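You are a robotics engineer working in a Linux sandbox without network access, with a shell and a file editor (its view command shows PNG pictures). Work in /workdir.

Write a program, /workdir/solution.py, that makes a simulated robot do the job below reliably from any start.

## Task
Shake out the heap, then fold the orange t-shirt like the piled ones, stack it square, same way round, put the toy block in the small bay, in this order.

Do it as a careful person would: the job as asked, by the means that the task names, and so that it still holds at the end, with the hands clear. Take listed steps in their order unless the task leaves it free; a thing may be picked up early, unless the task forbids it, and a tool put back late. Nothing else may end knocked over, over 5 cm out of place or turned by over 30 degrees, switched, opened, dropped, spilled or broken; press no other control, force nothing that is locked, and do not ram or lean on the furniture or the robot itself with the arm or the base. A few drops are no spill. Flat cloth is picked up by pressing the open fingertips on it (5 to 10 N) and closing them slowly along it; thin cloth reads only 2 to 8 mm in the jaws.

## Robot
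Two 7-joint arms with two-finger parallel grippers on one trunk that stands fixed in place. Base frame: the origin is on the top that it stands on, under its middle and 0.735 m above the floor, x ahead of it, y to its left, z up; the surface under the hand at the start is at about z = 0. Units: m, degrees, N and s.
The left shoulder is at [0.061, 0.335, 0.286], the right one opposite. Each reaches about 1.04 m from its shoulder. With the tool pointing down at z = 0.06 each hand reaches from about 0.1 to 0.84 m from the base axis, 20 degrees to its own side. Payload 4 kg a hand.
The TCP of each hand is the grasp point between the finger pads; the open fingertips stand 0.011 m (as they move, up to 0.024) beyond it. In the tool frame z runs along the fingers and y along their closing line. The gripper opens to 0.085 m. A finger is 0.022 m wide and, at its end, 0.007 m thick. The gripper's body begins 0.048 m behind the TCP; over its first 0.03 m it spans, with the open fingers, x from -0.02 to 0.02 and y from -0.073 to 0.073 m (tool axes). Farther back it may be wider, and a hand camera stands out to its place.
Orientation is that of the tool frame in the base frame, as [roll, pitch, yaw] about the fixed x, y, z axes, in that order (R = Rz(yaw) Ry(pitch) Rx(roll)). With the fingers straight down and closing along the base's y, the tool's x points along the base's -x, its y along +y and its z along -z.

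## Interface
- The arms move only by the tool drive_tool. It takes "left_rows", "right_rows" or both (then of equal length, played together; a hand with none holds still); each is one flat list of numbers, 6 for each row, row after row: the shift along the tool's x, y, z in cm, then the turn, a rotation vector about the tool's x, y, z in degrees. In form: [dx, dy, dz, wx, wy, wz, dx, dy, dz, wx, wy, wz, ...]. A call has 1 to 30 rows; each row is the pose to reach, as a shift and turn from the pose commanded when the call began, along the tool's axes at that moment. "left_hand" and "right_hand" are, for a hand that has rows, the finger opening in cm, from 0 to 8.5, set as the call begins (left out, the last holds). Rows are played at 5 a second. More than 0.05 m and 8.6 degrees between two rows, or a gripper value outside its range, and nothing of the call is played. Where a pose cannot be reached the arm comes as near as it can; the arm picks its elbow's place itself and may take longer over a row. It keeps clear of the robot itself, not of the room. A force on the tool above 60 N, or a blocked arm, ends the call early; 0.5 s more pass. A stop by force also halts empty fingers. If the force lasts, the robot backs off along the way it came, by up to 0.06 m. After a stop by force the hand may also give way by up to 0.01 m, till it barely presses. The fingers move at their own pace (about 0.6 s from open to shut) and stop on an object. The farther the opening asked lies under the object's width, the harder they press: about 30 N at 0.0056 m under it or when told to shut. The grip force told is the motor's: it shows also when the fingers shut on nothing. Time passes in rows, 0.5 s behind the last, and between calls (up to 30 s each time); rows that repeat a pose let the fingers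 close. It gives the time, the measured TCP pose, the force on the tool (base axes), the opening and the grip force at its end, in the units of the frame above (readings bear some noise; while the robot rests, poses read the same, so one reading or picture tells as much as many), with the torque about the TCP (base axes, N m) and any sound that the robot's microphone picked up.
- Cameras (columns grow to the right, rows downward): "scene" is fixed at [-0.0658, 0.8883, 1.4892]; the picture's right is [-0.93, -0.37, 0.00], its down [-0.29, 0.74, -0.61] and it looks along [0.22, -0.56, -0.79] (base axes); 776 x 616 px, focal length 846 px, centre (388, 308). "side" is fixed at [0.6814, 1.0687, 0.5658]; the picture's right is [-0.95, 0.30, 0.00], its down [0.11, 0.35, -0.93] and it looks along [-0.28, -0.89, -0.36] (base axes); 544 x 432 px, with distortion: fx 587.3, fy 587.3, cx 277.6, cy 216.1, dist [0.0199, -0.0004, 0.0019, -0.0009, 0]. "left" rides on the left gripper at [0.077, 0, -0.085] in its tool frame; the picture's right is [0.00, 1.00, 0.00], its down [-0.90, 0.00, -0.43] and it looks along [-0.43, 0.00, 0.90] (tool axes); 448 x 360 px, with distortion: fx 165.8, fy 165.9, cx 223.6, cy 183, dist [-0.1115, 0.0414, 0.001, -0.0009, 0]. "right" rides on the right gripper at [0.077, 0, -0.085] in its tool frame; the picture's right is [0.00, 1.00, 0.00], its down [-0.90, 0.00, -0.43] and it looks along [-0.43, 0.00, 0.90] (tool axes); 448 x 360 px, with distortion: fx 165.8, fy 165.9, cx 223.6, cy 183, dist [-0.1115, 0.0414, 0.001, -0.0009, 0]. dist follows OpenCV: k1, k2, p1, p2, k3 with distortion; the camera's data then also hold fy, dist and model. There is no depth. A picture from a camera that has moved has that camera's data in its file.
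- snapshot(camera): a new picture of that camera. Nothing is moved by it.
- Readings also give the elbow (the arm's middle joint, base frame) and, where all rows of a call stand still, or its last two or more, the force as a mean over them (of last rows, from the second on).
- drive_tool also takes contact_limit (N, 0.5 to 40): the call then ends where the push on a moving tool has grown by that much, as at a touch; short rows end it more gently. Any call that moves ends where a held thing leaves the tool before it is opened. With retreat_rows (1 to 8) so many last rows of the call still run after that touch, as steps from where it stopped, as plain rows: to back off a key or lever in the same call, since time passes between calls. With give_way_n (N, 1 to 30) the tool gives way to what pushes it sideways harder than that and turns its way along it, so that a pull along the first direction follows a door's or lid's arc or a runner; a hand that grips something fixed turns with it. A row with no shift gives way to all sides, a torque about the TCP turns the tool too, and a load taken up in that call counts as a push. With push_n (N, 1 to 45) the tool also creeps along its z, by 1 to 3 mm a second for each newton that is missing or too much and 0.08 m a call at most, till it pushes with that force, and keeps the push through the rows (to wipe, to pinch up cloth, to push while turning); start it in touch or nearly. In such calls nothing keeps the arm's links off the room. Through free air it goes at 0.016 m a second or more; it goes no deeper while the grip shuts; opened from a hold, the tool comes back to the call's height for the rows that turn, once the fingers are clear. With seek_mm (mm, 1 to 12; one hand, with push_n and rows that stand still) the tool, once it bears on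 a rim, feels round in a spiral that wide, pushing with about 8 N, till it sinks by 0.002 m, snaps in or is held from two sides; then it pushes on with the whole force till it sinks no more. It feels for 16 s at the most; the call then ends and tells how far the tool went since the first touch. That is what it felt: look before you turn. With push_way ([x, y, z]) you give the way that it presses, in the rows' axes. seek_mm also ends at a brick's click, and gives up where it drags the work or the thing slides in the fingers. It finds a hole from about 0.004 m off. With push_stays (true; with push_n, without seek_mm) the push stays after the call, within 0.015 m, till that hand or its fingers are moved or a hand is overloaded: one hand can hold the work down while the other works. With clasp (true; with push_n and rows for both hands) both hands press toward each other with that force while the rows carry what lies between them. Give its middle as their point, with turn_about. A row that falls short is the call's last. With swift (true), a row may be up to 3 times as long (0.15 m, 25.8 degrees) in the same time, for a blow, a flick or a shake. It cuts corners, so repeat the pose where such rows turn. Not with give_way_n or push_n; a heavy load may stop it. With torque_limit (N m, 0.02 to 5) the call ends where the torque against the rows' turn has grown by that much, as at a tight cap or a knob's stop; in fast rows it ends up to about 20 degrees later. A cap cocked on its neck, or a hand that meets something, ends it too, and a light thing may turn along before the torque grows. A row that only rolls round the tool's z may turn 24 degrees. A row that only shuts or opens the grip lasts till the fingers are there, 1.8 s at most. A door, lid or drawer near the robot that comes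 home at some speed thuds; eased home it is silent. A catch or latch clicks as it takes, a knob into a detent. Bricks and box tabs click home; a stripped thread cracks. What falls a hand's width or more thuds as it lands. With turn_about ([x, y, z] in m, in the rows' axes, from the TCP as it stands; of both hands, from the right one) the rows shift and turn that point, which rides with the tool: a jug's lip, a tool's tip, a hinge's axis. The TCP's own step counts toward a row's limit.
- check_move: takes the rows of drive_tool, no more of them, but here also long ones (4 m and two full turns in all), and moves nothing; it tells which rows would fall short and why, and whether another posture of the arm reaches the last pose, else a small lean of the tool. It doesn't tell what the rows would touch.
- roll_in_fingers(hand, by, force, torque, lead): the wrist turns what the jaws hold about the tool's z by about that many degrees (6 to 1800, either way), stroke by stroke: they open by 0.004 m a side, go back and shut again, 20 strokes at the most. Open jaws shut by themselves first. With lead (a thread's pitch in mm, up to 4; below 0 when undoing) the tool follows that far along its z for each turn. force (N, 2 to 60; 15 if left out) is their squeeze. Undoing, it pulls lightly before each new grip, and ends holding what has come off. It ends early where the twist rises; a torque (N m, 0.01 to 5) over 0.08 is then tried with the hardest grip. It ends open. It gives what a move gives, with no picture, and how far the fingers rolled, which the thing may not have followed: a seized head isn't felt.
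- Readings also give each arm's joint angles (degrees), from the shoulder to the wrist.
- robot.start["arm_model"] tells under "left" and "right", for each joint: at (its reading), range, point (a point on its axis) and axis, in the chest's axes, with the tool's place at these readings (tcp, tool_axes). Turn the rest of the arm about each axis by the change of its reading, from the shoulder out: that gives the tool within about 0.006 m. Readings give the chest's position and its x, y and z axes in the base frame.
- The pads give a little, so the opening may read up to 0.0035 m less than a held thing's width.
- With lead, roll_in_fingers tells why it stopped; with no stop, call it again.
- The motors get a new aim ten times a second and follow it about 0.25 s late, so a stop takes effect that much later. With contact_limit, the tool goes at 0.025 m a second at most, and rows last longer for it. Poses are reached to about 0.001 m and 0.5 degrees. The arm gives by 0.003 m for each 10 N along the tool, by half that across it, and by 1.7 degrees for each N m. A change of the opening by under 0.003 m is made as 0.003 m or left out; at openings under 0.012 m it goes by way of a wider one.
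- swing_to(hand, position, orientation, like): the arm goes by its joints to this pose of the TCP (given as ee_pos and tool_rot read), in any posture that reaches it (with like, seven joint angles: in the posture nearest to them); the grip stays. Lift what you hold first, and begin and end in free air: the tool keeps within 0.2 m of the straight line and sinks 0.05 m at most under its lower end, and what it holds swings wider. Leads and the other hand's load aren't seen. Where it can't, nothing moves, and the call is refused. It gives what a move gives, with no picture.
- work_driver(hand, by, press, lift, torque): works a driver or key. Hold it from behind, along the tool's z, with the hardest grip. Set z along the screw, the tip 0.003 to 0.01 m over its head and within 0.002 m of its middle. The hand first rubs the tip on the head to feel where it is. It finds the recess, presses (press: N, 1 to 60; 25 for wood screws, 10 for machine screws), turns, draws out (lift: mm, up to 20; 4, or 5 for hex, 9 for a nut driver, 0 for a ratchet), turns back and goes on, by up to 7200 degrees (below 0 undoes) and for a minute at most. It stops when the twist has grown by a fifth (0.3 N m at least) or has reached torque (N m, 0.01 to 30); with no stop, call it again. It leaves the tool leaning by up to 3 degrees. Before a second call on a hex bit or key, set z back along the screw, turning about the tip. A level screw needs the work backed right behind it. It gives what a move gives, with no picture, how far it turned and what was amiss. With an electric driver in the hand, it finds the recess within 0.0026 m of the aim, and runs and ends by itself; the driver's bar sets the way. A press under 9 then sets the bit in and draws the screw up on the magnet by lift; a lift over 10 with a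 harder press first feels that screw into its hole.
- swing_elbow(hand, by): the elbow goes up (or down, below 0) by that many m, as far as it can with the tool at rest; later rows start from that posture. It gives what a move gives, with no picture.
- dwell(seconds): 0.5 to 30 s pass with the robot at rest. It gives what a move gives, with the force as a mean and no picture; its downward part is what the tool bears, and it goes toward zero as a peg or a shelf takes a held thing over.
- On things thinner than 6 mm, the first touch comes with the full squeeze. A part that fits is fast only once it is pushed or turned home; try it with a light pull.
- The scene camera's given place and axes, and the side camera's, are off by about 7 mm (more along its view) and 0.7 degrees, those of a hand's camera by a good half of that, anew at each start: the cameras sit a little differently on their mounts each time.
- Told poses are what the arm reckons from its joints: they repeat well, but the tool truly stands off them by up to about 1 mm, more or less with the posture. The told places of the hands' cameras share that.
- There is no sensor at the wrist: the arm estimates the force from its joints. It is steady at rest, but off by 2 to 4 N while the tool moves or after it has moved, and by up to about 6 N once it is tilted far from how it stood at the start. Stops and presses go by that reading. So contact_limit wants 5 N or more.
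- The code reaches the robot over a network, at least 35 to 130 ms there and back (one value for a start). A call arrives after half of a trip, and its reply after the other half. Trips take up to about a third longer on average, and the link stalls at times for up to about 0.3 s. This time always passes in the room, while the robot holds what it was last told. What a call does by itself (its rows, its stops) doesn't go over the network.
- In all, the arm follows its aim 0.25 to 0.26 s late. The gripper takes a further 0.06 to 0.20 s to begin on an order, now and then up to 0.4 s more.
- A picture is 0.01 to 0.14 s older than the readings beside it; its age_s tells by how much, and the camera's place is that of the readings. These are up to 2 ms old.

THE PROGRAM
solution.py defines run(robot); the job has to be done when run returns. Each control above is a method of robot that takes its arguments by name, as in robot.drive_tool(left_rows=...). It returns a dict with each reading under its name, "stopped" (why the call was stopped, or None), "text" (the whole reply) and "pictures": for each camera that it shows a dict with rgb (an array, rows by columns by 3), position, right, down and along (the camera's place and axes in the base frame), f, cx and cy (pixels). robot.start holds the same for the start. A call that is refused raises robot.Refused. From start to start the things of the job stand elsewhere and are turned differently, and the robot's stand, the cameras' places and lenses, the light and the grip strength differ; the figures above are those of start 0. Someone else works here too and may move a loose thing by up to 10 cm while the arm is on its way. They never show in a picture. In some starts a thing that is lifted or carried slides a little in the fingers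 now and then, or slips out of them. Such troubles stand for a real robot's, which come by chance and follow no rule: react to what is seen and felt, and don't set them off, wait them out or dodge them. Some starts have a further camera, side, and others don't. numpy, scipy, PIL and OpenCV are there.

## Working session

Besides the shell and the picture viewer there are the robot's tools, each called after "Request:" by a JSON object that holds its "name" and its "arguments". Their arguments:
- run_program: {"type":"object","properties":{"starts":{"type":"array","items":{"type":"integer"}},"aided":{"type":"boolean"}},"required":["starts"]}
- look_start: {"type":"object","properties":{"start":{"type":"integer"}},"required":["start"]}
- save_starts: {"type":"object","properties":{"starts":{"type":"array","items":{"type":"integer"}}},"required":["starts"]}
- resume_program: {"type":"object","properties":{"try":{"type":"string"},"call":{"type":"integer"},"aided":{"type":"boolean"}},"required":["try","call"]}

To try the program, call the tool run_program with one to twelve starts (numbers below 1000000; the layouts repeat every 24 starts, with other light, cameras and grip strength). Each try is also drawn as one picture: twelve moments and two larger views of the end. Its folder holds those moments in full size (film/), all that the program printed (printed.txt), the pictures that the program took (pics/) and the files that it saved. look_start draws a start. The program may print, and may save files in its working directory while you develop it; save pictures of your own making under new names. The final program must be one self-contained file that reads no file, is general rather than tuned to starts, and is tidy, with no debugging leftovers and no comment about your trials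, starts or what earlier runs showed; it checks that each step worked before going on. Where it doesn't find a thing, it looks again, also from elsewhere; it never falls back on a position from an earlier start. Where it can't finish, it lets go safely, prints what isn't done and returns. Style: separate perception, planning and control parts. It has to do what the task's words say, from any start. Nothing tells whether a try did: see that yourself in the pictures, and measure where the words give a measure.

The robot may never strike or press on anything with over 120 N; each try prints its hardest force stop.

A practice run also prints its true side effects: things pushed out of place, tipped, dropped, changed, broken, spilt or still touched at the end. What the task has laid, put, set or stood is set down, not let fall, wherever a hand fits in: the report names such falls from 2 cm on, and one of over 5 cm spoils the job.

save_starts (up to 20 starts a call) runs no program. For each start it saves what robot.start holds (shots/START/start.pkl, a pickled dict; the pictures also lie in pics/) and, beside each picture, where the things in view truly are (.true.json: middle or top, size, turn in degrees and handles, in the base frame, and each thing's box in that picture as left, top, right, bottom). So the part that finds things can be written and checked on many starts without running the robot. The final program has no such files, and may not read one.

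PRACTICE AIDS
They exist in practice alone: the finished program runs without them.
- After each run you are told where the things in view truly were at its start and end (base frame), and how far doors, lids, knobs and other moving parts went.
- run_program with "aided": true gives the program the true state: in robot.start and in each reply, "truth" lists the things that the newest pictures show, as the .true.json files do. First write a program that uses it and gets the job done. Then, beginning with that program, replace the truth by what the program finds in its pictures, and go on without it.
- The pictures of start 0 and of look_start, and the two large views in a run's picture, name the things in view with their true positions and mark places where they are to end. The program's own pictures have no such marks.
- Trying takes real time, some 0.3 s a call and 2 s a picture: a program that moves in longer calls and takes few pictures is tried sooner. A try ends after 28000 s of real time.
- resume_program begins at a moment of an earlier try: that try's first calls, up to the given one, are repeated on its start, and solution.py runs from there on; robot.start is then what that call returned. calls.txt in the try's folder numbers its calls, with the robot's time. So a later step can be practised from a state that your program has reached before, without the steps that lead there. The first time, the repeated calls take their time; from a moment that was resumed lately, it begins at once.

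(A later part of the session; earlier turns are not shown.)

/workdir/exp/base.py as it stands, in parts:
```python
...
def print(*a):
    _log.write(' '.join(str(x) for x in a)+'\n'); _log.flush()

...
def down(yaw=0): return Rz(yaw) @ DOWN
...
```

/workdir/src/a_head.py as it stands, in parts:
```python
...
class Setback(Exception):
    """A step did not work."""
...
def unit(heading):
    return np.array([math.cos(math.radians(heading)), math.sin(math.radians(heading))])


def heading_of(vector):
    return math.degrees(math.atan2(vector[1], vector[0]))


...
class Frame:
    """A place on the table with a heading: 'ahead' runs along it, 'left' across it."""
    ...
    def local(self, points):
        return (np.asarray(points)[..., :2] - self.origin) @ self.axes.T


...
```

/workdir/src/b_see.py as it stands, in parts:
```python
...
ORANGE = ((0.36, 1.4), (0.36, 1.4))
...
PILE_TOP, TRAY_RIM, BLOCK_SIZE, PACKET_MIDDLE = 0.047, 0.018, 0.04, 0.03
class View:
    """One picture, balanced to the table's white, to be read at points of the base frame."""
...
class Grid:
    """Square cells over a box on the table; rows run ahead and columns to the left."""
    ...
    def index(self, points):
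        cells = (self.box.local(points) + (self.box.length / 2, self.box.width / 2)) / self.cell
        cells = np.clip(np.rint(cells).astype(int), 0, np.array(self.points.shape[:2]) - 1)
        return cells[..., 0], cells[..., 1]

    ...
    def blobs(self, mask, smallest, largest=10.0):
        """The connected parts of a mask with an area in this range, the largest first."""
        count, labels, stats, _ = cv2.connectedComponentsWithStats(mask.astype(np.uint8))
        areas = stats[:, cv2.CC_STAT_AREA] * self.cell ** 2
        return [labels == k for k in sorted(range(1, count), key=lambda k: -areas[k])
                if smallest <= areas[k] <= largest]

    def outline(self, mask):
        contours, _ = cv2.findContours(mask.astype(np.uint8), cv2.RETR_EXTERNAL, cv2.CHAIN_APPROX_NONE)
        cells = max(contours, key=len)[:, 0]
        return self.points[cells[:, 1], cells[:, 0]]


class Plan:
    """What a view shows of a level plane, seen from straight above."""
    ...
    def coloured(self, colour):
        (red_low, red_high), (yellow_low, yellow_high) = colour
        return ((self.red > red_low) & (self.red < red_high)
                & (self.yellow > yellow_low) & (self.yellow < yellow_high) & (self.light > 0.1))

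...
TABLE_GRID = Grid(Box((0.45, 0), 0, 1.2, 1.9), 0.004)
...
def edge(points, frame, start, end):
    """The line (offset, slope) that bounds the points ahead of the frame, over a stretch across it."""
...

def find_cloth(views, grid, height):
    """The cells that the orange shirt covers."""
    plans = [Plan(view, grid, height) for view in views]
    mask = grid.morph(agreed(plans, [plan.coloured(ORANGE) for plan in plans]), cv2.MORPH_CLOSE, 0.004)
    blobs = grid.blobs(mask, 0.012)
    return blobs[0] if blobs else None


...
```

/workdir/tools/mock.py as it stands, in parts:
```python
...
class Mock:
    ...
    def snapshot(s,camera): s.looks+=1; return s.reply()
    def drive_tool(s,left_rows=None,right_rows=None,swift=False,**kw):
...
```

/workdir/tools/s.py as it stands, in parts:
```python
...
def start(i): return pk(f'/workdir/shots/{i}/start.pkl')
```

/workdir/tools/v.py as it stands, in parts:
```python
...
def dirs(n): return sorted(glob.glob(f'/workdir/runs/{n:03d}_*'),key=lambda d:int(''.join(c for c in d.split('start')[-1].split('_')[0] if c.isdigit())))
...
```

View /workdir/out/a.png

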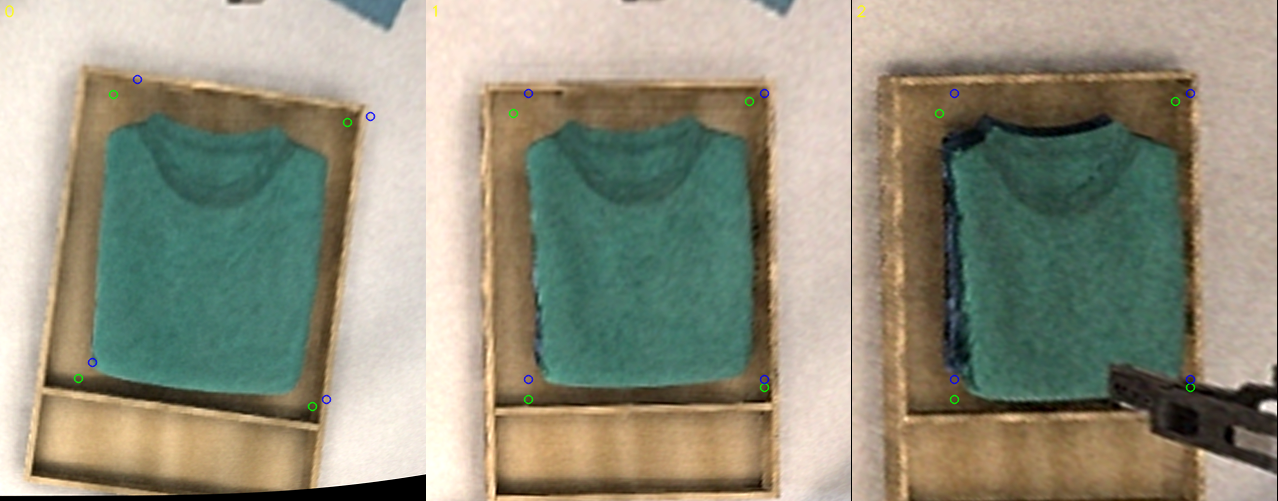

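```bash
cd /workdir; python - <<'E'
s=open('src/b_see.py').read()
s=s.replace('''def find_cloth(views, grid, height):
''','''def spot_cloth(views):
    """Roughly where the orange shirt is, even if it is partly hidden."""
    spots = [TABLE_GRID.points[blob].mean(0) for view in views
             for blob in TABLE_GRID.blobs(Plan(view, TABLE_GRID, 0.04).coloured(ORANGE), 0.008)[:1]]
    return np.median(spots, axis=0) if spots else None


def find_cloth(views, grid, height):
''')
s+='''
def cloth_outline(views, near, height):
    grid = Grid(Box(near, 0, 0.84, 0.84), 0.002)
    mask = find_cloth(views, grid, height)
    if mask is None:
        raise Setback("the shirt is not in sight")
    return grid.outline(mask)


class Spread:
    """A shirt that lies spread out. Its frame stands mid-hem and heads from the collar to the hem."""

    def __init__(self, outline, heading):
        self.outline = outline
        reach = Frame((0, 0), heading).local(outline)
        lower = reach[reach[:, 0] > reach[:, 0].max() - 0.15, 1]
        frame = Frame(Frame((0, 0), heading).at(reach[:, 0].max(), (lower.min() + lower.max()) / 2), heading)
        for _ in range(3):
            hem, hem_slope = edge(outline, frame, -0.11, 0.11)
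            left, left_slope = edge(outline, Frame(frame.origin, frame.heading + 90), 0.04, 0.16)
            right, right_slope = edge(outline, Frame(frame.origin, frame.heading - 90), -0.16, -0.04)
            left, right = left + 0.1 * left_slope, right - 0.1 * right_slope
            turn = math.degrees(math.atan((2 * hem_slope + left_slope + right_slope) / 4))
            frame = Frame(frame.at(hem, (left - right) / 2), frame.heading - turn)
        self.frame, self.width = frame, left + right
        self.local = frame.local(outline)
        back, slope = edge(outline, Frame(frame.origin, frame.heading + 180), -0.11, 0.11)
        self.length = back
        self.top = Frame(frame.at(-back), frame.heading - math.degrees(math.atan(slope)))

    def side(self, sign, ahead):
        """How far the outline reaches to one side at this place along the shirt."""
        near = self.local[abs(self.local[:, 0] - ahead) < 0.006, 1] * sign
        return near.max() if len(near) else self.width / 2

    def cuff(self, sign):
        """The outer end of a sleeve, in the shirt's frame."""
        reach = self.local[:, 1] * sign
        return np.array([self.local[reach > reach.max() - 0.015, 0].mean(), sign * reach.max()])

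'''
open('src/b_see.py','w').write(s)
E
cat > src/c_plan.py <<'E'

# ---------------------------------------------------------------- planning

# A pose is (x, y, z, heading, lean x, lean y): the lowest point of the shut fingertips, the side
# that the hand's camera is on, and how far the fingers point off the vertical in x and y.
SHOULDER = {"left": np.array([0.061, 0.335, 0.286]), "right": np.array([0.061, -0.335, 0.286])}
UPPER_ARM, FOREARM, WRIST_TO_TIP, TCP_TO_TIP = 0.4208, 0.3143, 0.3335, 0.024
HAND_BALLS = np.array([(0, 0, -0.03, 0.018), (0, 0, -0.105, 0.05), (0, 0, -0.165, 0.045), (0, 0, -0.225, 0.045),
                       (0, 0, -0.28, 0.047), (0.085, 0, -0.122, 0.028), (0.06, 0, -0.185, 0.04),
                       (0, 0, -WRIST_TO_TIP, 0.058)])
RADII = np.r_[HAND_BALLS[:, 3], 0.045, 0.045, 0.045, 0.06, 0.047, 0.047, 0.047, 0.047]
STAND_BALLS = np.array([(0, 0, 0.03, 0.06), (0, 0.04, 0.08, 0.05), (0, -0.04, 0.08, 0.05)]
                       + [(0, 0, z, 0.035) for z in np.arange(0.15, 0.8, 0.07)]
                       + [(0.061, y, z, 0.05) for y in (0.335, -0.335) for z in (0.05, 0.13, 0.21, 0.29)])
SHELF_DEPTH, SHELF_UNDERSIDE = 0.185, 0.42
LEANS = np.array(list(itertools.product(range(-60, 61, 10), repeat=2)), float)
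LEANS = LEANS[np.linalg.norm(LEANS, axis=1) <= 66]

Way = namedtuple("Way", "place z heading lean level", defaults=((0, 0), False))
Way.__doc__ = "A pose to pass with the lean it would like; 'level' keeps the fingertips' tilt to each other."
Beat = namedtuple("Beat", "ways grip pace", defaults=(None, 0.045))
Beat.__doc__ = "A way for each hand, the finger opening set as it begins, and the length of a row."
SWIFT, PRESS = 0.14, -0.002


def tool_axes(poses):
    flat = poses.reshape(-1, 6)
    yaw = np.radians(flat[:, 3])
    upright = np.zeros((len(flat), 3, 3))
    upright[:, 0, 0], upright[:, 1, 0] = np.cos(yaw), np.sin(yaw)
    upright[:, 0, 1], upright[:, 1, 1], upright[:, 2, 2] = np.sin(yaw), -np.cos(yaw), -1
    lean = Rotation.from_rotvec(np.c_[flat[:, 5], -flat[:, 4], np.zeros(len(flat))], degrees=True)
    return (lean.as_matrix() @ upright).reshape(poses.shape[:-1] + (3, 3))


def fingertip(poses, axes):
    lift = 0.011 * abs(axes[..., 2, 0]) + 0.004 * abs(axes[..., 2, 1])
    return poses[..., :3] + lift[..., None] * (0, 0, 1)


def normalised(vectors):
    return vectors / np.maximum(np.linalg.norm(vectors, axis=-1, keepdims=True), 1e-9)


def gaps(balls, radii, others, other_radii):
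    """The least distance between two sets of balls."""
    squares = ((balls ** 2).sum(-1)[..., :, None] + (others ** 2).sum(-1)[..., None, :]
               - 2 * balls @ np.swapaxes(others, -1, -2))
    return (np.sqrt(np.maximum(squares, 0)) - (radii[:, None] + other_radii)).min((-1, -2))


def penalty(shortfall):
    return (np.maximum(shortfall, 0) / 0.005) ** 2


class Room:
    """What the arms keep clear of: the back wall with its shelf, the side wall, the stand and loose things."""

    def __init__(self, wall, reached):
        self.wall, self.things = wall, {}
        self.side_wall = wall.local(SHOULDER["right"])[1] - 0.09
        self.widen(reached, 0.1)

    def widen(self, points, spare):
        """The side wall is at least this far beyond things that stand in the room."""
        self.side_wall = min(self.side_wall, self.wall.local(points)[..., 1].min() - spare)

    def posture(self, hand, poses):
        """The balls that fill the arm in these poses, elbow up, and how hard each pose is to take."""
        axes = tool_axes(poses)
        grip = fingertip(poses, axes)[..., None, :] + HAND_BALLS[:, :3] @ np.swapaxes(axes, -1, -2)
        shoulder, wrist = SHOULDER[hand], grip[..., -1, :]
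        span = np.linalg.norm(wrist - shoulder, axis=-1)
        toward = normalised(wrist - shoulder)
        held = np.clip(span, 0.243, UPPER_ARM + FOREARM - 1e-3)[..., None]
        along = (UPPER_ARM ** 2 - FOREARM ** 2 + held ** 2) / (2 * held)
        across = normalised(np.cross((0, 0, 1), toward))
        elbow = shoulder + along * toward + np.sqrt(UPPER_ARM ** 2 - along ** 2) * np.cross(toward, across)
        links = [wrist + (elbow - wrist) * t for t in (0.25, 0.5, 0.75, 1)]
        links += [elbow + (shoulder - elbow) * t for t in (0.2, 0.4, 0.6, 0.8)]
        balls = np.concatenate([grip, np.stack(links, -2)], -2).astype(np.float32)

        forearm = normalised(wrist - elbow)
        bend = np.degrees(np.arccos(np.clip((forearm * axes[..., 2]).sum(-1), -1, 1)))
        hinge = np.cross(forearm, axes[..., 2])
        hinge = hinge * np.sign((hinge * across).sum(-1))[..., None] + 0.1 * across
        roll = np.degrees(np.arctan2(abs((hinge * axes[..., 0]).sum(-1)), -(hinge * axes[..., 1]).sum(-1)))
        bearing = np.degrees(np.arctan2(toward[..., 1], toward[..., 0]))
        overhead = ((elbow - shoulder) * np.cross(across, (0, 0, 1))).sum(-1)
        strain = (penalty(span - 0.712) + penalty(0.275 - span) + penalty((bend - 108) / 500)
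                  + penalty((roll - 150) / 1000) + penalty((abs(poses[..., 3] - bearing) - 150) / 2000)
                  + penalty((0.05 - overhead) / 15))

        ahead, left = np.moveaxis(self.wall.local(balls), -1, 0)
        height = balls[..., 2]
        shelf = np.hypot(np.maximum(-SHELF_DEPTH - ahead, 0), np.maximum(SHELF_UNDERSIDE - height, 0))
        strain += 2 * penalty((0.015 + RADII - shelf).max(-1)) + penalty((ahead + RADII + 0.035).max(-1))
        strain += 2 * penalty((self.side_wall + RADII - left).max(-1))
        strain += penalty((0.015 + RADII - height)[..., 1:].max(-1))
        fixed = np.vstack([STAND_BALLS, *self.things.values()]).astype(np.float32)
        count = len(HAND_BALLS)
        return balls, strain + penalty(0.012 - gaps(balls[..., :count, :], RADII[:count], fixed[:, :3], fixed[:, 3]))


def cheapest_chain(costs, leans):
    """One lean for each way, so that their costs and the changes between them add up to the least."""
    total, back = costs[0], []
    for before, after, cost in zip(leans, leans[1:], costs[1:]):
        change = (before ** 2).sum(1)[:, None] + (after ** 2).sum(1) - 2 * before @ after.T
        steps = total[:, None] + change / 22 ** 2
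        back.append(steps.argmin(0))
        total = steps.min(0) + cost
    chain = [total.argmin()]
    for choice in reversed(back):
        chain.append(choice[chain[-1]])
    return np.array(chain[::-1]), total.min()


def choose_leans(room, ways, start=None):
    """Poses for both hands' lists of ways, with their cost and the worst strain on the way."""
    poses, balls, strain, wish = {}, {}, {}, {}
    for hand in HANDS:
        wanted = np.array([(*way.place, way.z, way.heading, *way.lean) for way in ways[hand]])
        poses[hand] = np.repeat(wanted[:, None], len(LEANS), 1)
        poses[hand][..., 4:] += LEANS @ np.array([Frame((0, 0), way.heading).axes for way in ways[hand]])
        balls[hand], strain[hand] = room.posture(hand, poses[hand])
        tilted = np.outer([way.level for way in ways[hand]], LEANS[:, 1] != 0)
        wish[hand] = (LEANS ** 2).sum(1) / 35 ** 2 + 1e6 * tilted
        if start:
            wish[hand][0] += ((poses[hand][0, :, 4:] - start[hand][4:]) ** 2).sum(1) / 22 ** 2
    every, radii, results = np.arange(len(ways["left"])), RADII.astype(np.float32), []
    for first, second in (HANDS, HANDS[::-1]):
        chain = {first: cheapest_chain(strain[first] + wish[first], poses[first][..., 4:])[0]}
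        own = {}
        for hand, other in ((second, first), (first, second), (second, first)):
            near = penalty(0.02 - gaps(balls[hand], radii, balls[other][every, chain[other]][:, None], radii))
            chain[hand], total = cheapest_chain(strain[hand] + wish[hand] + near, poses[hand][..., 4:])
            meeting = near[every, chain[hand]]
            own[hand] = total - meeting.sum()
        worst = (meeting + sum(strain[hand][every, chain[hand]] for hand in HANDS)).max()
        results.append((sum(own.values()) + meeting.sum(), worst,
                        {hand: poses[hand][every, chain[hand]] for hand in HANDS}))
        if meeting.sum() == 0:
            break
    return min(results, key=lambda result: result[0])


def subdivided(beats, start):
    """The beats, cut so short that the arms are clear between them if they are clear at each."""
    last = {hand: Way(pose[:2], pose[2], pose[3], pose[4:]) for hand, pose in start.items()}
    for beat in beats:
        ways = {**last, **beat.ways}
        ends = {hand: [np.r_[way.place, way.z, way.heading, way.lean] for way in (last[hand], ways[hand])]
                for hand in HANDS}
        length = max(max(np.linalg.norm((b - a)[:3]) / 0.09, abs(b - a)[3] / 40) for a, b in ends.values())
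        count = 1 if beat.pace == SWIFT else max(1, math.ceil(length))
        for k in range(1, count):
            between = {hand: a + (b - a) * k / count for hand, (a, b) in ends.items()}
            yield Beat({hand: Way(p[:2], p[2], p[3], p[4:]) for hand, p in between.items()},
                       beat.grip if k == 1 else None, beat.pace)
        yield Beat(ways, beat.grip if count == 1 else None, beat.pace)
        last = ways


def plan_motion(room, choices, start):
    """Of several lists of beats, the easiest one, with a pose in the place of each way."""
    results = []
    for rank, beats in enumerate(choices):
        beats = list(subdivided(beats, start))
        cost, worst, poses = choose_leans(room, {hand: [beat.ways[hand] for beat in beats] for hand in HANDS}, start)
        motion = [beat._replace(ways={hand: poses[hand][k] for hand in HANDS}) for k, beat in enumerate(beats)]
        results.append((cost + 2 * rank, worst, motion))
    return min(results, key=lambda result: result[0])[1:]


def both(make, grip=None, pace=0.045):
    """A beat whose ways differ only by the side, +1 for the left hand and -1 for the right."""
    return Beat({hand: make(SIDE[hand]) for hand in HANDS}, grip, pace)


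def pinch(ways, opening, hover=0.07):
    """Come down on the cloth with open fingers and shut them."""
    def above(rise):
        return {hand: way._replace(z=way.z + rise, level=rise < 0.03) for hand, way in ways.items()}
    return [Beat(above(hover), opening), Beat(above(0.025)), Beat(above(0.007)), Beat(above(0)), Beat(above(0), 0)]


def overview(middle, heading, height=0.33):
    """Both cameras over a place, each on its own side."""
    frame = Frame(middle, heading)
    return [both(lambda s: Way(frame.at(0, s * 0.115), height, heading + 90 * s, -8 * s * frame.axes[1]), 0.02)]


def shake_out(cuffs, laid):
    """Take the heap by its sleeves, stretch and shake it, and draw it out on the table, chest down."""
    across = heading_of(cuffs["left"] - cuffs["right"])
    outward = unit(across - 47)
    ways = {"left": Way(cuffs["left"], PRESS, across - 41, -15 * outward),
            "right": Way(cuffs["right"], PRESS, across - 114, 20 * unit(across - 114))}
    beside = {hand: way._replace(place=way.place + 0.03 * SIDE[hand] * outward) for hand, way in ways.items()}
    beats = [Beat({hand: way._replace(z=0.14) for hand, way in beside.items()}),
             Beat({hand: way._replace(z=0.065) for hand, way in beside.items()})]
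    beats += pinch(ways, 0.038, hover=0.045)
    beats.append(Beat({hand: way._replace(z=0.05) for hand, way in ways.items()}))
    return beats + hang_and_lay(laid)


def hang_and_lay(laid):
    frame = Frame(laid.at(-0.125, 0.03), laid.heading + 3)

    def held(ahead, z, lean, half=0.225, grip=None, pace=0.045):
        return both(lambda s: Way(frame.at(ahead, s * half), z, frame.heading + (70 if s > 0 else -90),
                                  lean * frame.axes[0]), grip, pace)
    shake = [(0.04, 0.44), (-0.04, 0.36), (0.04, 0.44), (-0.02, 0.37),
             (0.06, 0.35), (0.11, 0.325), (0.14, 0.305), (0.14, 0.305)]
    return ([held(0.02, 0.18, 15, half=0.17), held(0, 0.39, 20)]
            + [held(ahead, z, 20, pace=SWIFT) for ahead, z in shake]
            + [held(-0.12, 0.036, 5), held(-0.16, 0.011, 0), held(-0.16, 0.012, 0, grip=0.04), held(-0.16, 0.013, 0),
               held(-0.16, 0.010, 0, half=0.265), held(-0.16, 0.07, 0, half=0.265)])


def arc(start, end, z_start, z_end, rise, count=6):
    """Places and heights on a half ellipse."""
    turns = np.linspace(0, math.pi, count + 1)[1:]
    return [(start + (end - start) * (1 - math.cos(turn)) / 2,
             z_start + (z_end - z_start) * turn / math.pi + rise * math.sin(turn)) for turn in turns]


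def turn_over(grips, ends, headings, press, land, rise, stroke, tilt=0, end_lean=15):
    """Pinch an edge with both hands, swing it over to the ends, and stroke it flat while letting go."""
    onward = normalised(sum(ends[hand] - grips[hand] for hand in HANDS))
    beats = pinch({hand: Way(grips[hand], press, headings[hand], tilt * onward) for hand in HANDS}, 0.035)
    paths = {hand: arc(grips[hand], ends[hand], press + 0.006, land, rise[hand]) for hand in HANDS}
    for k, lean in enumerate(np.linspace(tilt + 5, -end_lean, 6)):
        beats.append(Beat({hand: Way(*paths[hand][k], headings[hand], lean * onward) for hand in HANDS}))
    for k, (length, lift) in enumerate(stroke):
        beats.append(Beat({hand: Way(ends[hand] + length * onward, land + lift, headings[hand], -end_lean * onward)
                           for hand in HANDS}, 0.02 if k == 0 else None, 0.03))
    return beats


SHOULDER_LENGTH, BODY_WIDTH, FOLD_WIDTH = 0.405, 0.315, 0.18
TUNE = dict(flap_half=0.085, flap_drag=0.015, flap_stroke=((0, 0), (0.002, 0), (0.03, 0.004), (0.045, 0.05)),
            side_slack=0.016, side_stroke=((0, 0), (0.002, 0), (0.02, 0.004), (0.035, 0.05)), side_lean=25,
            half_stroke=((0, 0), (0.002, 0), (0.025, 0.004), (0.04, 0.05)), half_over=0.008,
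            carry_tilt=20, carry_back=0.035, carry_open=0.032, carry_in=0.006, carry_press=0.0, carry_land=0.006,
            carry_stroke=((0, 0), (0.002, 0), (0.025, 0.002), (0.035, 0.05)))


def open_collar(shirt, crease, press):
    """Turn back the shoulders, which lie folded over the crease onto the shirt's back."""
    flat = {hand: shirt.at(-SHOULDER_LENGTH, SIDE[hand] * TUNE["flap_half"]) for hand in HANDS}
    grips = {hand: crease.at(*(crease.local(flat[hand]) * (-1, 1) - (0.024, 0))) for hand in HANDS}
    ends = {hand: flat[hand] + (0.012 - TUNE["flap_drag"]) * shirt.axes[0] for hand in HANDS}
    rise = {hand: 0.3 * np.linalg.norm(ends[hand] - grips[hand]) for hand in HANDS}
    headings = {hand: shirt.heading + 90 * SIDE[hand] for hand in HANDS}
    return [turn_over(grips, ends, headings, press, 0.005, rise, TUNE["flap_stroke"], end_lean=10)]


def fold_side(shirt, sign, hem_reach, cuff):
    """Fold one side with its sleeve over the back; either hand may take the hem."""
    choices = []
    for order in (HANDS, HANDS[::-1]):
        edges = dict(zip(order, ((-0.022, hem_reach), (cuff[0], abs(cuff[1])))))
        grips = {hand: shirt.at(ahead, sign * (reach - 0.004)) for hand, (ahead, reach) in edges.items()}
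        ends = {hand: shirt.at(ahead, sign * (FOLD_WIDTH - reach + TUNE["side_slack"]))
                for hand, (ahead, reach) in edges.items()}
        rise = {hand: 0.62 * (reach - FOLD_WIDTH / 2) for hand, (_, reach) in edges.items()}
        for turn in (0, -25, 25):
            headings = {order[0]: shirt.heading, order[1]: shirt.heading + turn}
            choices.append(turn_over(grips, ends, headings, PRESS, 0.007, rise, TUNE["side_stroke"],
                                     end_lean=TUNE["side_lean"]))
    return choices


def fold_in_half(strip, shoulders):
    """Bring the shoulders of the strip over onto its hem."""
    grips = {hand: strip.at(shoulders[hand][0] + 0.006, shoulders[hand][1]) for hand in HANDS}
    ends = {hand: strip.at(strip.length / 2 + TUNE["half_over"] - 0.016, shoulders[hand][1]) for hand in HANDS}
    headings = {hand: strip.heading + 90 * SIDE[hand] for hand in HANDS}
    return [turn_over(grips, ends, headings, PRESS + 0.001, 0.014, dict.fromkeys(HANDS, 0.14),
                      TUNE["half_stroke"], tilt=7, end_lean=15)]


def stack(packet, edges, pile):
    """Take the folded shirt by both sides at the collar end, carry it hanging and lay it out on the pile."""
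    ahead = packet.length / 2 - TUNE["carry_back"]
    hang = packet.length / 2 + ahead
    tilt = TUNE["carry_tilt"]

    def held(frame, back, z, lean, out=0.0, grip=None, pace=0.04):
        return both(lambda s: Way(frame.at(ahead - back, s * (edges[s] - TUNE["carry_in"] + out)), z, frame.heading,
                                  lean * frame.axes[0] - s * tilt * frame.axes[1]), grip, pace)
    low = TUNE["carry_press"] + 0.5 * TUNE["carry_open"] * math.sin(math.radians(tilt))
    beats = pinch(held(packet, 0, low, 0).ways, TUNE["carry_open"])
    for turn in (15, 35, 55, 75):
        rise = math.radians(turn)
        beats.append(held(packet, hang * (1 - math.cos(rise)), low + hang * math.sin(rise), turn * 0.45))
    beats += [held(packet, 0.85 * hang, PILE_TOP + hang + 0.05, 35), held(pile, hang, PILE_TOP + hang + 0.05, 35)]
    land = PILE_TOP + TUNE["carry_land"]
    for turn in (85, 70, 55, 40, 25, 12, 0):
        rise = math.radians(turn)
        beats.append(held(pile, hang * (1 - math.cos(rise)), land + (hang - 0.01) * math.sin(rise), turn * 0.4, pace=0.03))
    for k, (length, lift) in enumerate(TUNE["carry_stroke"]):
        beats.append(held(pile, 0, land + lift, 0, length, 0.03 if k == 0 else None, 0.03))
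    return [beats]


def key_cost(room, choices):
    """The cost of the easiest of these motions, judged by a few of its beats."""
    costs = []
    for beats in choices:
        keys = [beat for k, beat in enumerate(beats) if beat.grip is not None and k > 0 or k % 4 == 3]
        costs.append(choose_leans(room, {hand: [beat.ways[hand] for beat in keys] for hand in HANDS})[0])
    return min(costs)


def choose_work_place(room, clearance):
    """Where to lay the shirt: on bare table, and where the two arms get through every fold with ease."""
    half = BODY_WIDTH / 2
    rim = np.array([(ahead, s * left) for s in (1, -1) for ahead, left in (
        (0.02, 0), (0.02, 0.08), (0.02, half), (-0.07, half), (-0.14, half), (-0.21, half), (-0.27, 0.2),
        (-0.28, 0.25), (-0.34, 0.245), (-0.4, 0.16), (-0.44, 0.08), (-0.44, 0))])
    tracks = np.array([(ahead, left) for ahead in np.arange(-0.4, 0, 0.04) for left in (-0.12, -0.04, 0.04, 0.12)])

    def crowding(shirt):
        spare = clearance[TABLE_GRID.index(shirt.origin + np.vstack([rim, tracks]) @ shirt.axes)]
        return (np.maximum(0.05 - spare, 0) ** 2).sum() / 0.008 ** 2 + 100 * (spare == 0).sum()

    def effort(shirt):
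        strip = Box(shirt.at(-0.21), shirt.heading, 0.42, FOLD_WIDTH)
        steps = [[hang_and_lay(shirt)], open_collar(shirt, Frame(shirt.at(-0.285), shirt.heading), 0),
                 fold_in_half(strip, {hand: (-0.2, 0.07 * SIDE[hand]) for hand in HANDS})]
        steps += [fold_side(shirt, sign, half, (-0.33, 0.235))[::3] for sign in (1, -1)]
        return crowding(shirt) + sum(key_cost(room, choices) for choices in steps)

    def shirt_at(place):
        return Frame(Frame(place[:2], place[2]).at(0.21), place[2])
    places = np.array(list(itertools.product(np.arange(0.28, 0.57, 0.02), np.arange(-0.2, 0.45, 0.02), range(-30, 61, 6))))
    crowded = np.array([crowding(shirt_at(place)) for place in places])
    tried = []
    for k in np.argsort(crowded + np.abs(places - (0.44, 0, 20)) @ (10, 3, 0.02)):
        if len(tried) == 30:
            break
        if all(np.linalg.norm((places[k] - place) / (0.05, 0.06, 14)) > 1 for _, place in tried):
            tried.append((effort(shirt_at(places[k])), places[k]))
    cost, place = min(tried, key=lambda item: item[0])
    for step in np.vstack([np.diag((0.02, 0.025, 6)), -np.diag((0.02, 0.025, 6))] * 2):
        cost, place = min((cost, place), (effort(shirt_at(place + step)), place + step), key=lambda item: item[0])
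    return shirt_at(place), cost

E
cat > src/d_ctl.py <<'E'

# ----------------------------------------------------------------- control

class Arms:
    """Plays planned motions on the robot and keeps its latest readings."""

    def __init__(self, robot):
        self.robot, self.reading = robot, robot.start
        self.pose = {hand: np.array([0, 0, 0, -180.0 * SIDE[hand], 0, 0]) for hand in HANDS}
        self.aim = {}
        self.adopt_measured()

    def measured(self, hand):
        return (np.array(self.reading[hand + "_ee_pos"], float),
                Rotation.from_euler("xyz", self.reading[hand + "_tool_rot"], degrees=True).as_matrix())

    def opening(self, hand):
        return self.reading[hand + "_grip_width"]

    def adopt_measured(self, hands=HANDS):
        """Go on from where the hands really are."""
        for hand in hands:
            tcp, axes = self.aim[hand] = self.measured(hand)
            lean = normalised(axes[:2, 2]) * math.degrees(math.acos(min(1, -axes[2, 2])))
            pose = np.r_[tcp + TCP_TO_TIP * axes[:, 2], self.pose[hand][3], lean]
            turn = tool_axes(pose).T @ axes
            pose[3] -= heading_of(turn[:2, 0])
            pose[2] -= fingertip(pose, axes)[2] - pose[2]
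            self.pose[hand] = pose

    def drive(self, paths, **options):
        """Pass these poses, one a row."""
        for first in range(0, len(paths["left"]), 30):
            aims = {}
            for hand in HANDS:
                poses = np.array(paths[hand][first:first + 30])
                axes = tool_axes(poses)
                tcp = fingertip(poses, axes) - TCP_TO_TIP * axes[:, :, 2]
                origin, frame = self.aim[hand]
                turns = Rotation.from_matrix(frame.T @ axes).as_rotvec(degrees=True)
                options[hand + "_rows"] = np.c_[100 * (tcp - origin) @ frame, turns].round(4).ravel().tolist()
                aims[hand] = poses[-1], (tcp[-1], axes[-1])
            self.reading = self.robot.drive_tool(**options)
            for hand in HANDS:
                self.pose[hand], self.aim[hand] = aims[hand]
            astray = [hand for hand in HANDS if np.linalg.norm(self.measured(hand)[0] - self.aim[hand][0]) > 0.025]
            if self.reading["stopped"] or astray:
                self.adopt_measured(HANDS if self.reading["stopped"] else astray)
                raise Setback(self.reading["stopped"] or "a hand fell short of its path")

    def rows(self, motion):
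        paths = {hand: [self.pose[hand]] for hand in HANDS}
        for beat in motion:
            turn = 24 if beat.pace == SWIFT else 8
            changes = {hand: beat.ways[hand] - paths[hand][-1] for hand in HANDS}
            count = max(max(np.linalg.norm(change[:3]) / beat.pace, np.linalg.norm(change[3:]) * 1.15 / turn)
                        for change in changes.values())
            count = max(1, math.ceil(count - 1e-6))
            for hand, change in changes.items():
                paths[hand] += [paths[hand][-1] + change * (k + 1) / count for k in range(count)]
        return {hand: path[1:] for hand, path in paths.items()}

    def play(self, motion):
        """One call for each run of beats with the same grip and speed; a pinch is a call of its own."""
        runs = []
        for beat in motion:
            if runs and beat.grip is None and runs[-1][0].grip != 0 and (beat.pace == SWIFT) == (runs[-1][0].pace == SWIFT):
                runs[-1].append(beat)
            else:
                runs.append([beat])
        for run in runs:
            options = {"swift": True} if run[0].pace == SWIFT else {}
            if run[0].grip is not None:
                options.update({hand + "_hand": 100 * run[0].grip for hand in HANDS})
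            self.drive(self.rows(run), **options)
            yield run[0].grip

    def view(self, hand):
        return View(self.robot.snapshot(camera=hand)["pictures"][hand], self.opening(hand))

E
python - <<'E'
from tools.s import *
S=mod(('a_head','b_see','c_plan','d_ctl'))
for d in dirs(8):
    for t in ('s1','s2'):
        V=[S.View(pk(f'{d}/{t}_{h}.pkl'),0.04) for h in S.HANDS]
        try:
            sp=S.Spread(S.cloth_outline(V,(0.45,0),0.004),18)
            print(d[-8:],t,sp.frame.origin.round(3),round(sp.frame.heading,1),'w %.3f len %.3f top %.1f'%(sp.width,sp.length,sp.top.heading),sp.cuff(1).round(3),sp.cuff(-1).round(3))
        except Exception as e: print(d,t,e)
    print('   ',[l for l in open(d+'/log.txt') if l.startswith('s1')][0].strip())
E
```

```text
_start20 s1 [0.614 0.03 ] 14.4 w 0.309 len 0.265 top 17.7 [-0.275  0.232] [-0.268 -0.218]
/workdir/runs/008_start20 s2 the shirt is not in sight
    s1 ([[0.578, 0.176, 0.011], [0.654, -0.122, 0.006], [0.404, -0.23, 0.001], [0.28, 0.166, 0.011]], [0.435, 0.004, 0.006], 0.68, 0.033)
_start44 s1 [0.642 0.033] 11.9 w 0.309 len 0.282 top 19.3 [-0.292  0.25 ] [-0.271 -0.217]
_start44 s2 [ 0.43  -0.162] 16.5 w 0.068 len 0.145 top -36.8 [-0.046  0.254] [-0.09  -0.036]
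    s1 ([[0.583, 0.161, 0.002], [0.675, -0.128, 0.008], [0.424, -0.233, 0.004], [0.311, 0.18, 0.01]], [0.466, 0.01, 0.006], 0.67, 0.036)
_start68 s1 [0.619 0.039] 13.9 w 0.322 len 0.274 top 19.2 [-0.283  0.24 ] [-0.273 -0.228]
_start68 s2 [ 0.44 -0.  ] 17.4 w 0.318 len 0.086 top 21.4 [-0.069  0.161] [-0.114 -0.16 ]
    s1 ([[0.577, 0.179, 0.006], [0.652, -0.118, 0.01], [0.419, -0.238, 0.001], [0.282, 0.171, 0.005]], [0.445, 0.011, 0.006], 0.68, 0.033)
start236 s1 [0.621 0.032] 13.1 w 0.314 len 0.271 top 19.4 [-0.293  0.235] [-0.27  -0.219]
start236 s2 [ 0.396 -0.129] 42.8 w 0.115 len 0.093 top -17.5 [0.086 0.232] [-0.119 -0.064]
    s1 ([[0.568, 0.176, 0.002], [0.655, -0.119, 0.002], [0.416, -0.237, 0.002], [0.281, 0.17, 0.009]], [0.437, 0.013, 0.006], 0.69, 0.029)
start260 s1 [0.641 0.033] 11.5 w 0.304 len 0.278 top 19.2 [-0.291  0.247] [-0.259 -0.211]
start260 s2 [0.622 0.03 ] 12.5 w 0.301 len 0.270 top 20.1 [-0.319  0.23 ] [-0.308 -0.223]
    s1 ([[0.569, 0.14, 0.002], [0.674, -0.125, 0.007], [0.434, -0.23, 0.008], [0.311, 0.181, 0.015]], [0.47, 0.016, 0.006], 0.67, 0.032)
start284 s1 [0.611 0.031] 13.7 w 0.314 len 0.261 top 18.1 [-0.29   0.237] [-0.262 -0.229]
start284 s2 [0.6   0.023] 13.0 w 0.311 len 0.248 top 15.2 [-0.308  0.238] [-0.311 -0.242]
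    s1 ([[0.579, 0.179, 0.002], [0.65, -0.122, 0.011], [0.4, -0.231, 0.001], [0.282, 0.168, 0.007]], [0.435, 0.007, 0.006], 0.68, 0.03)
```

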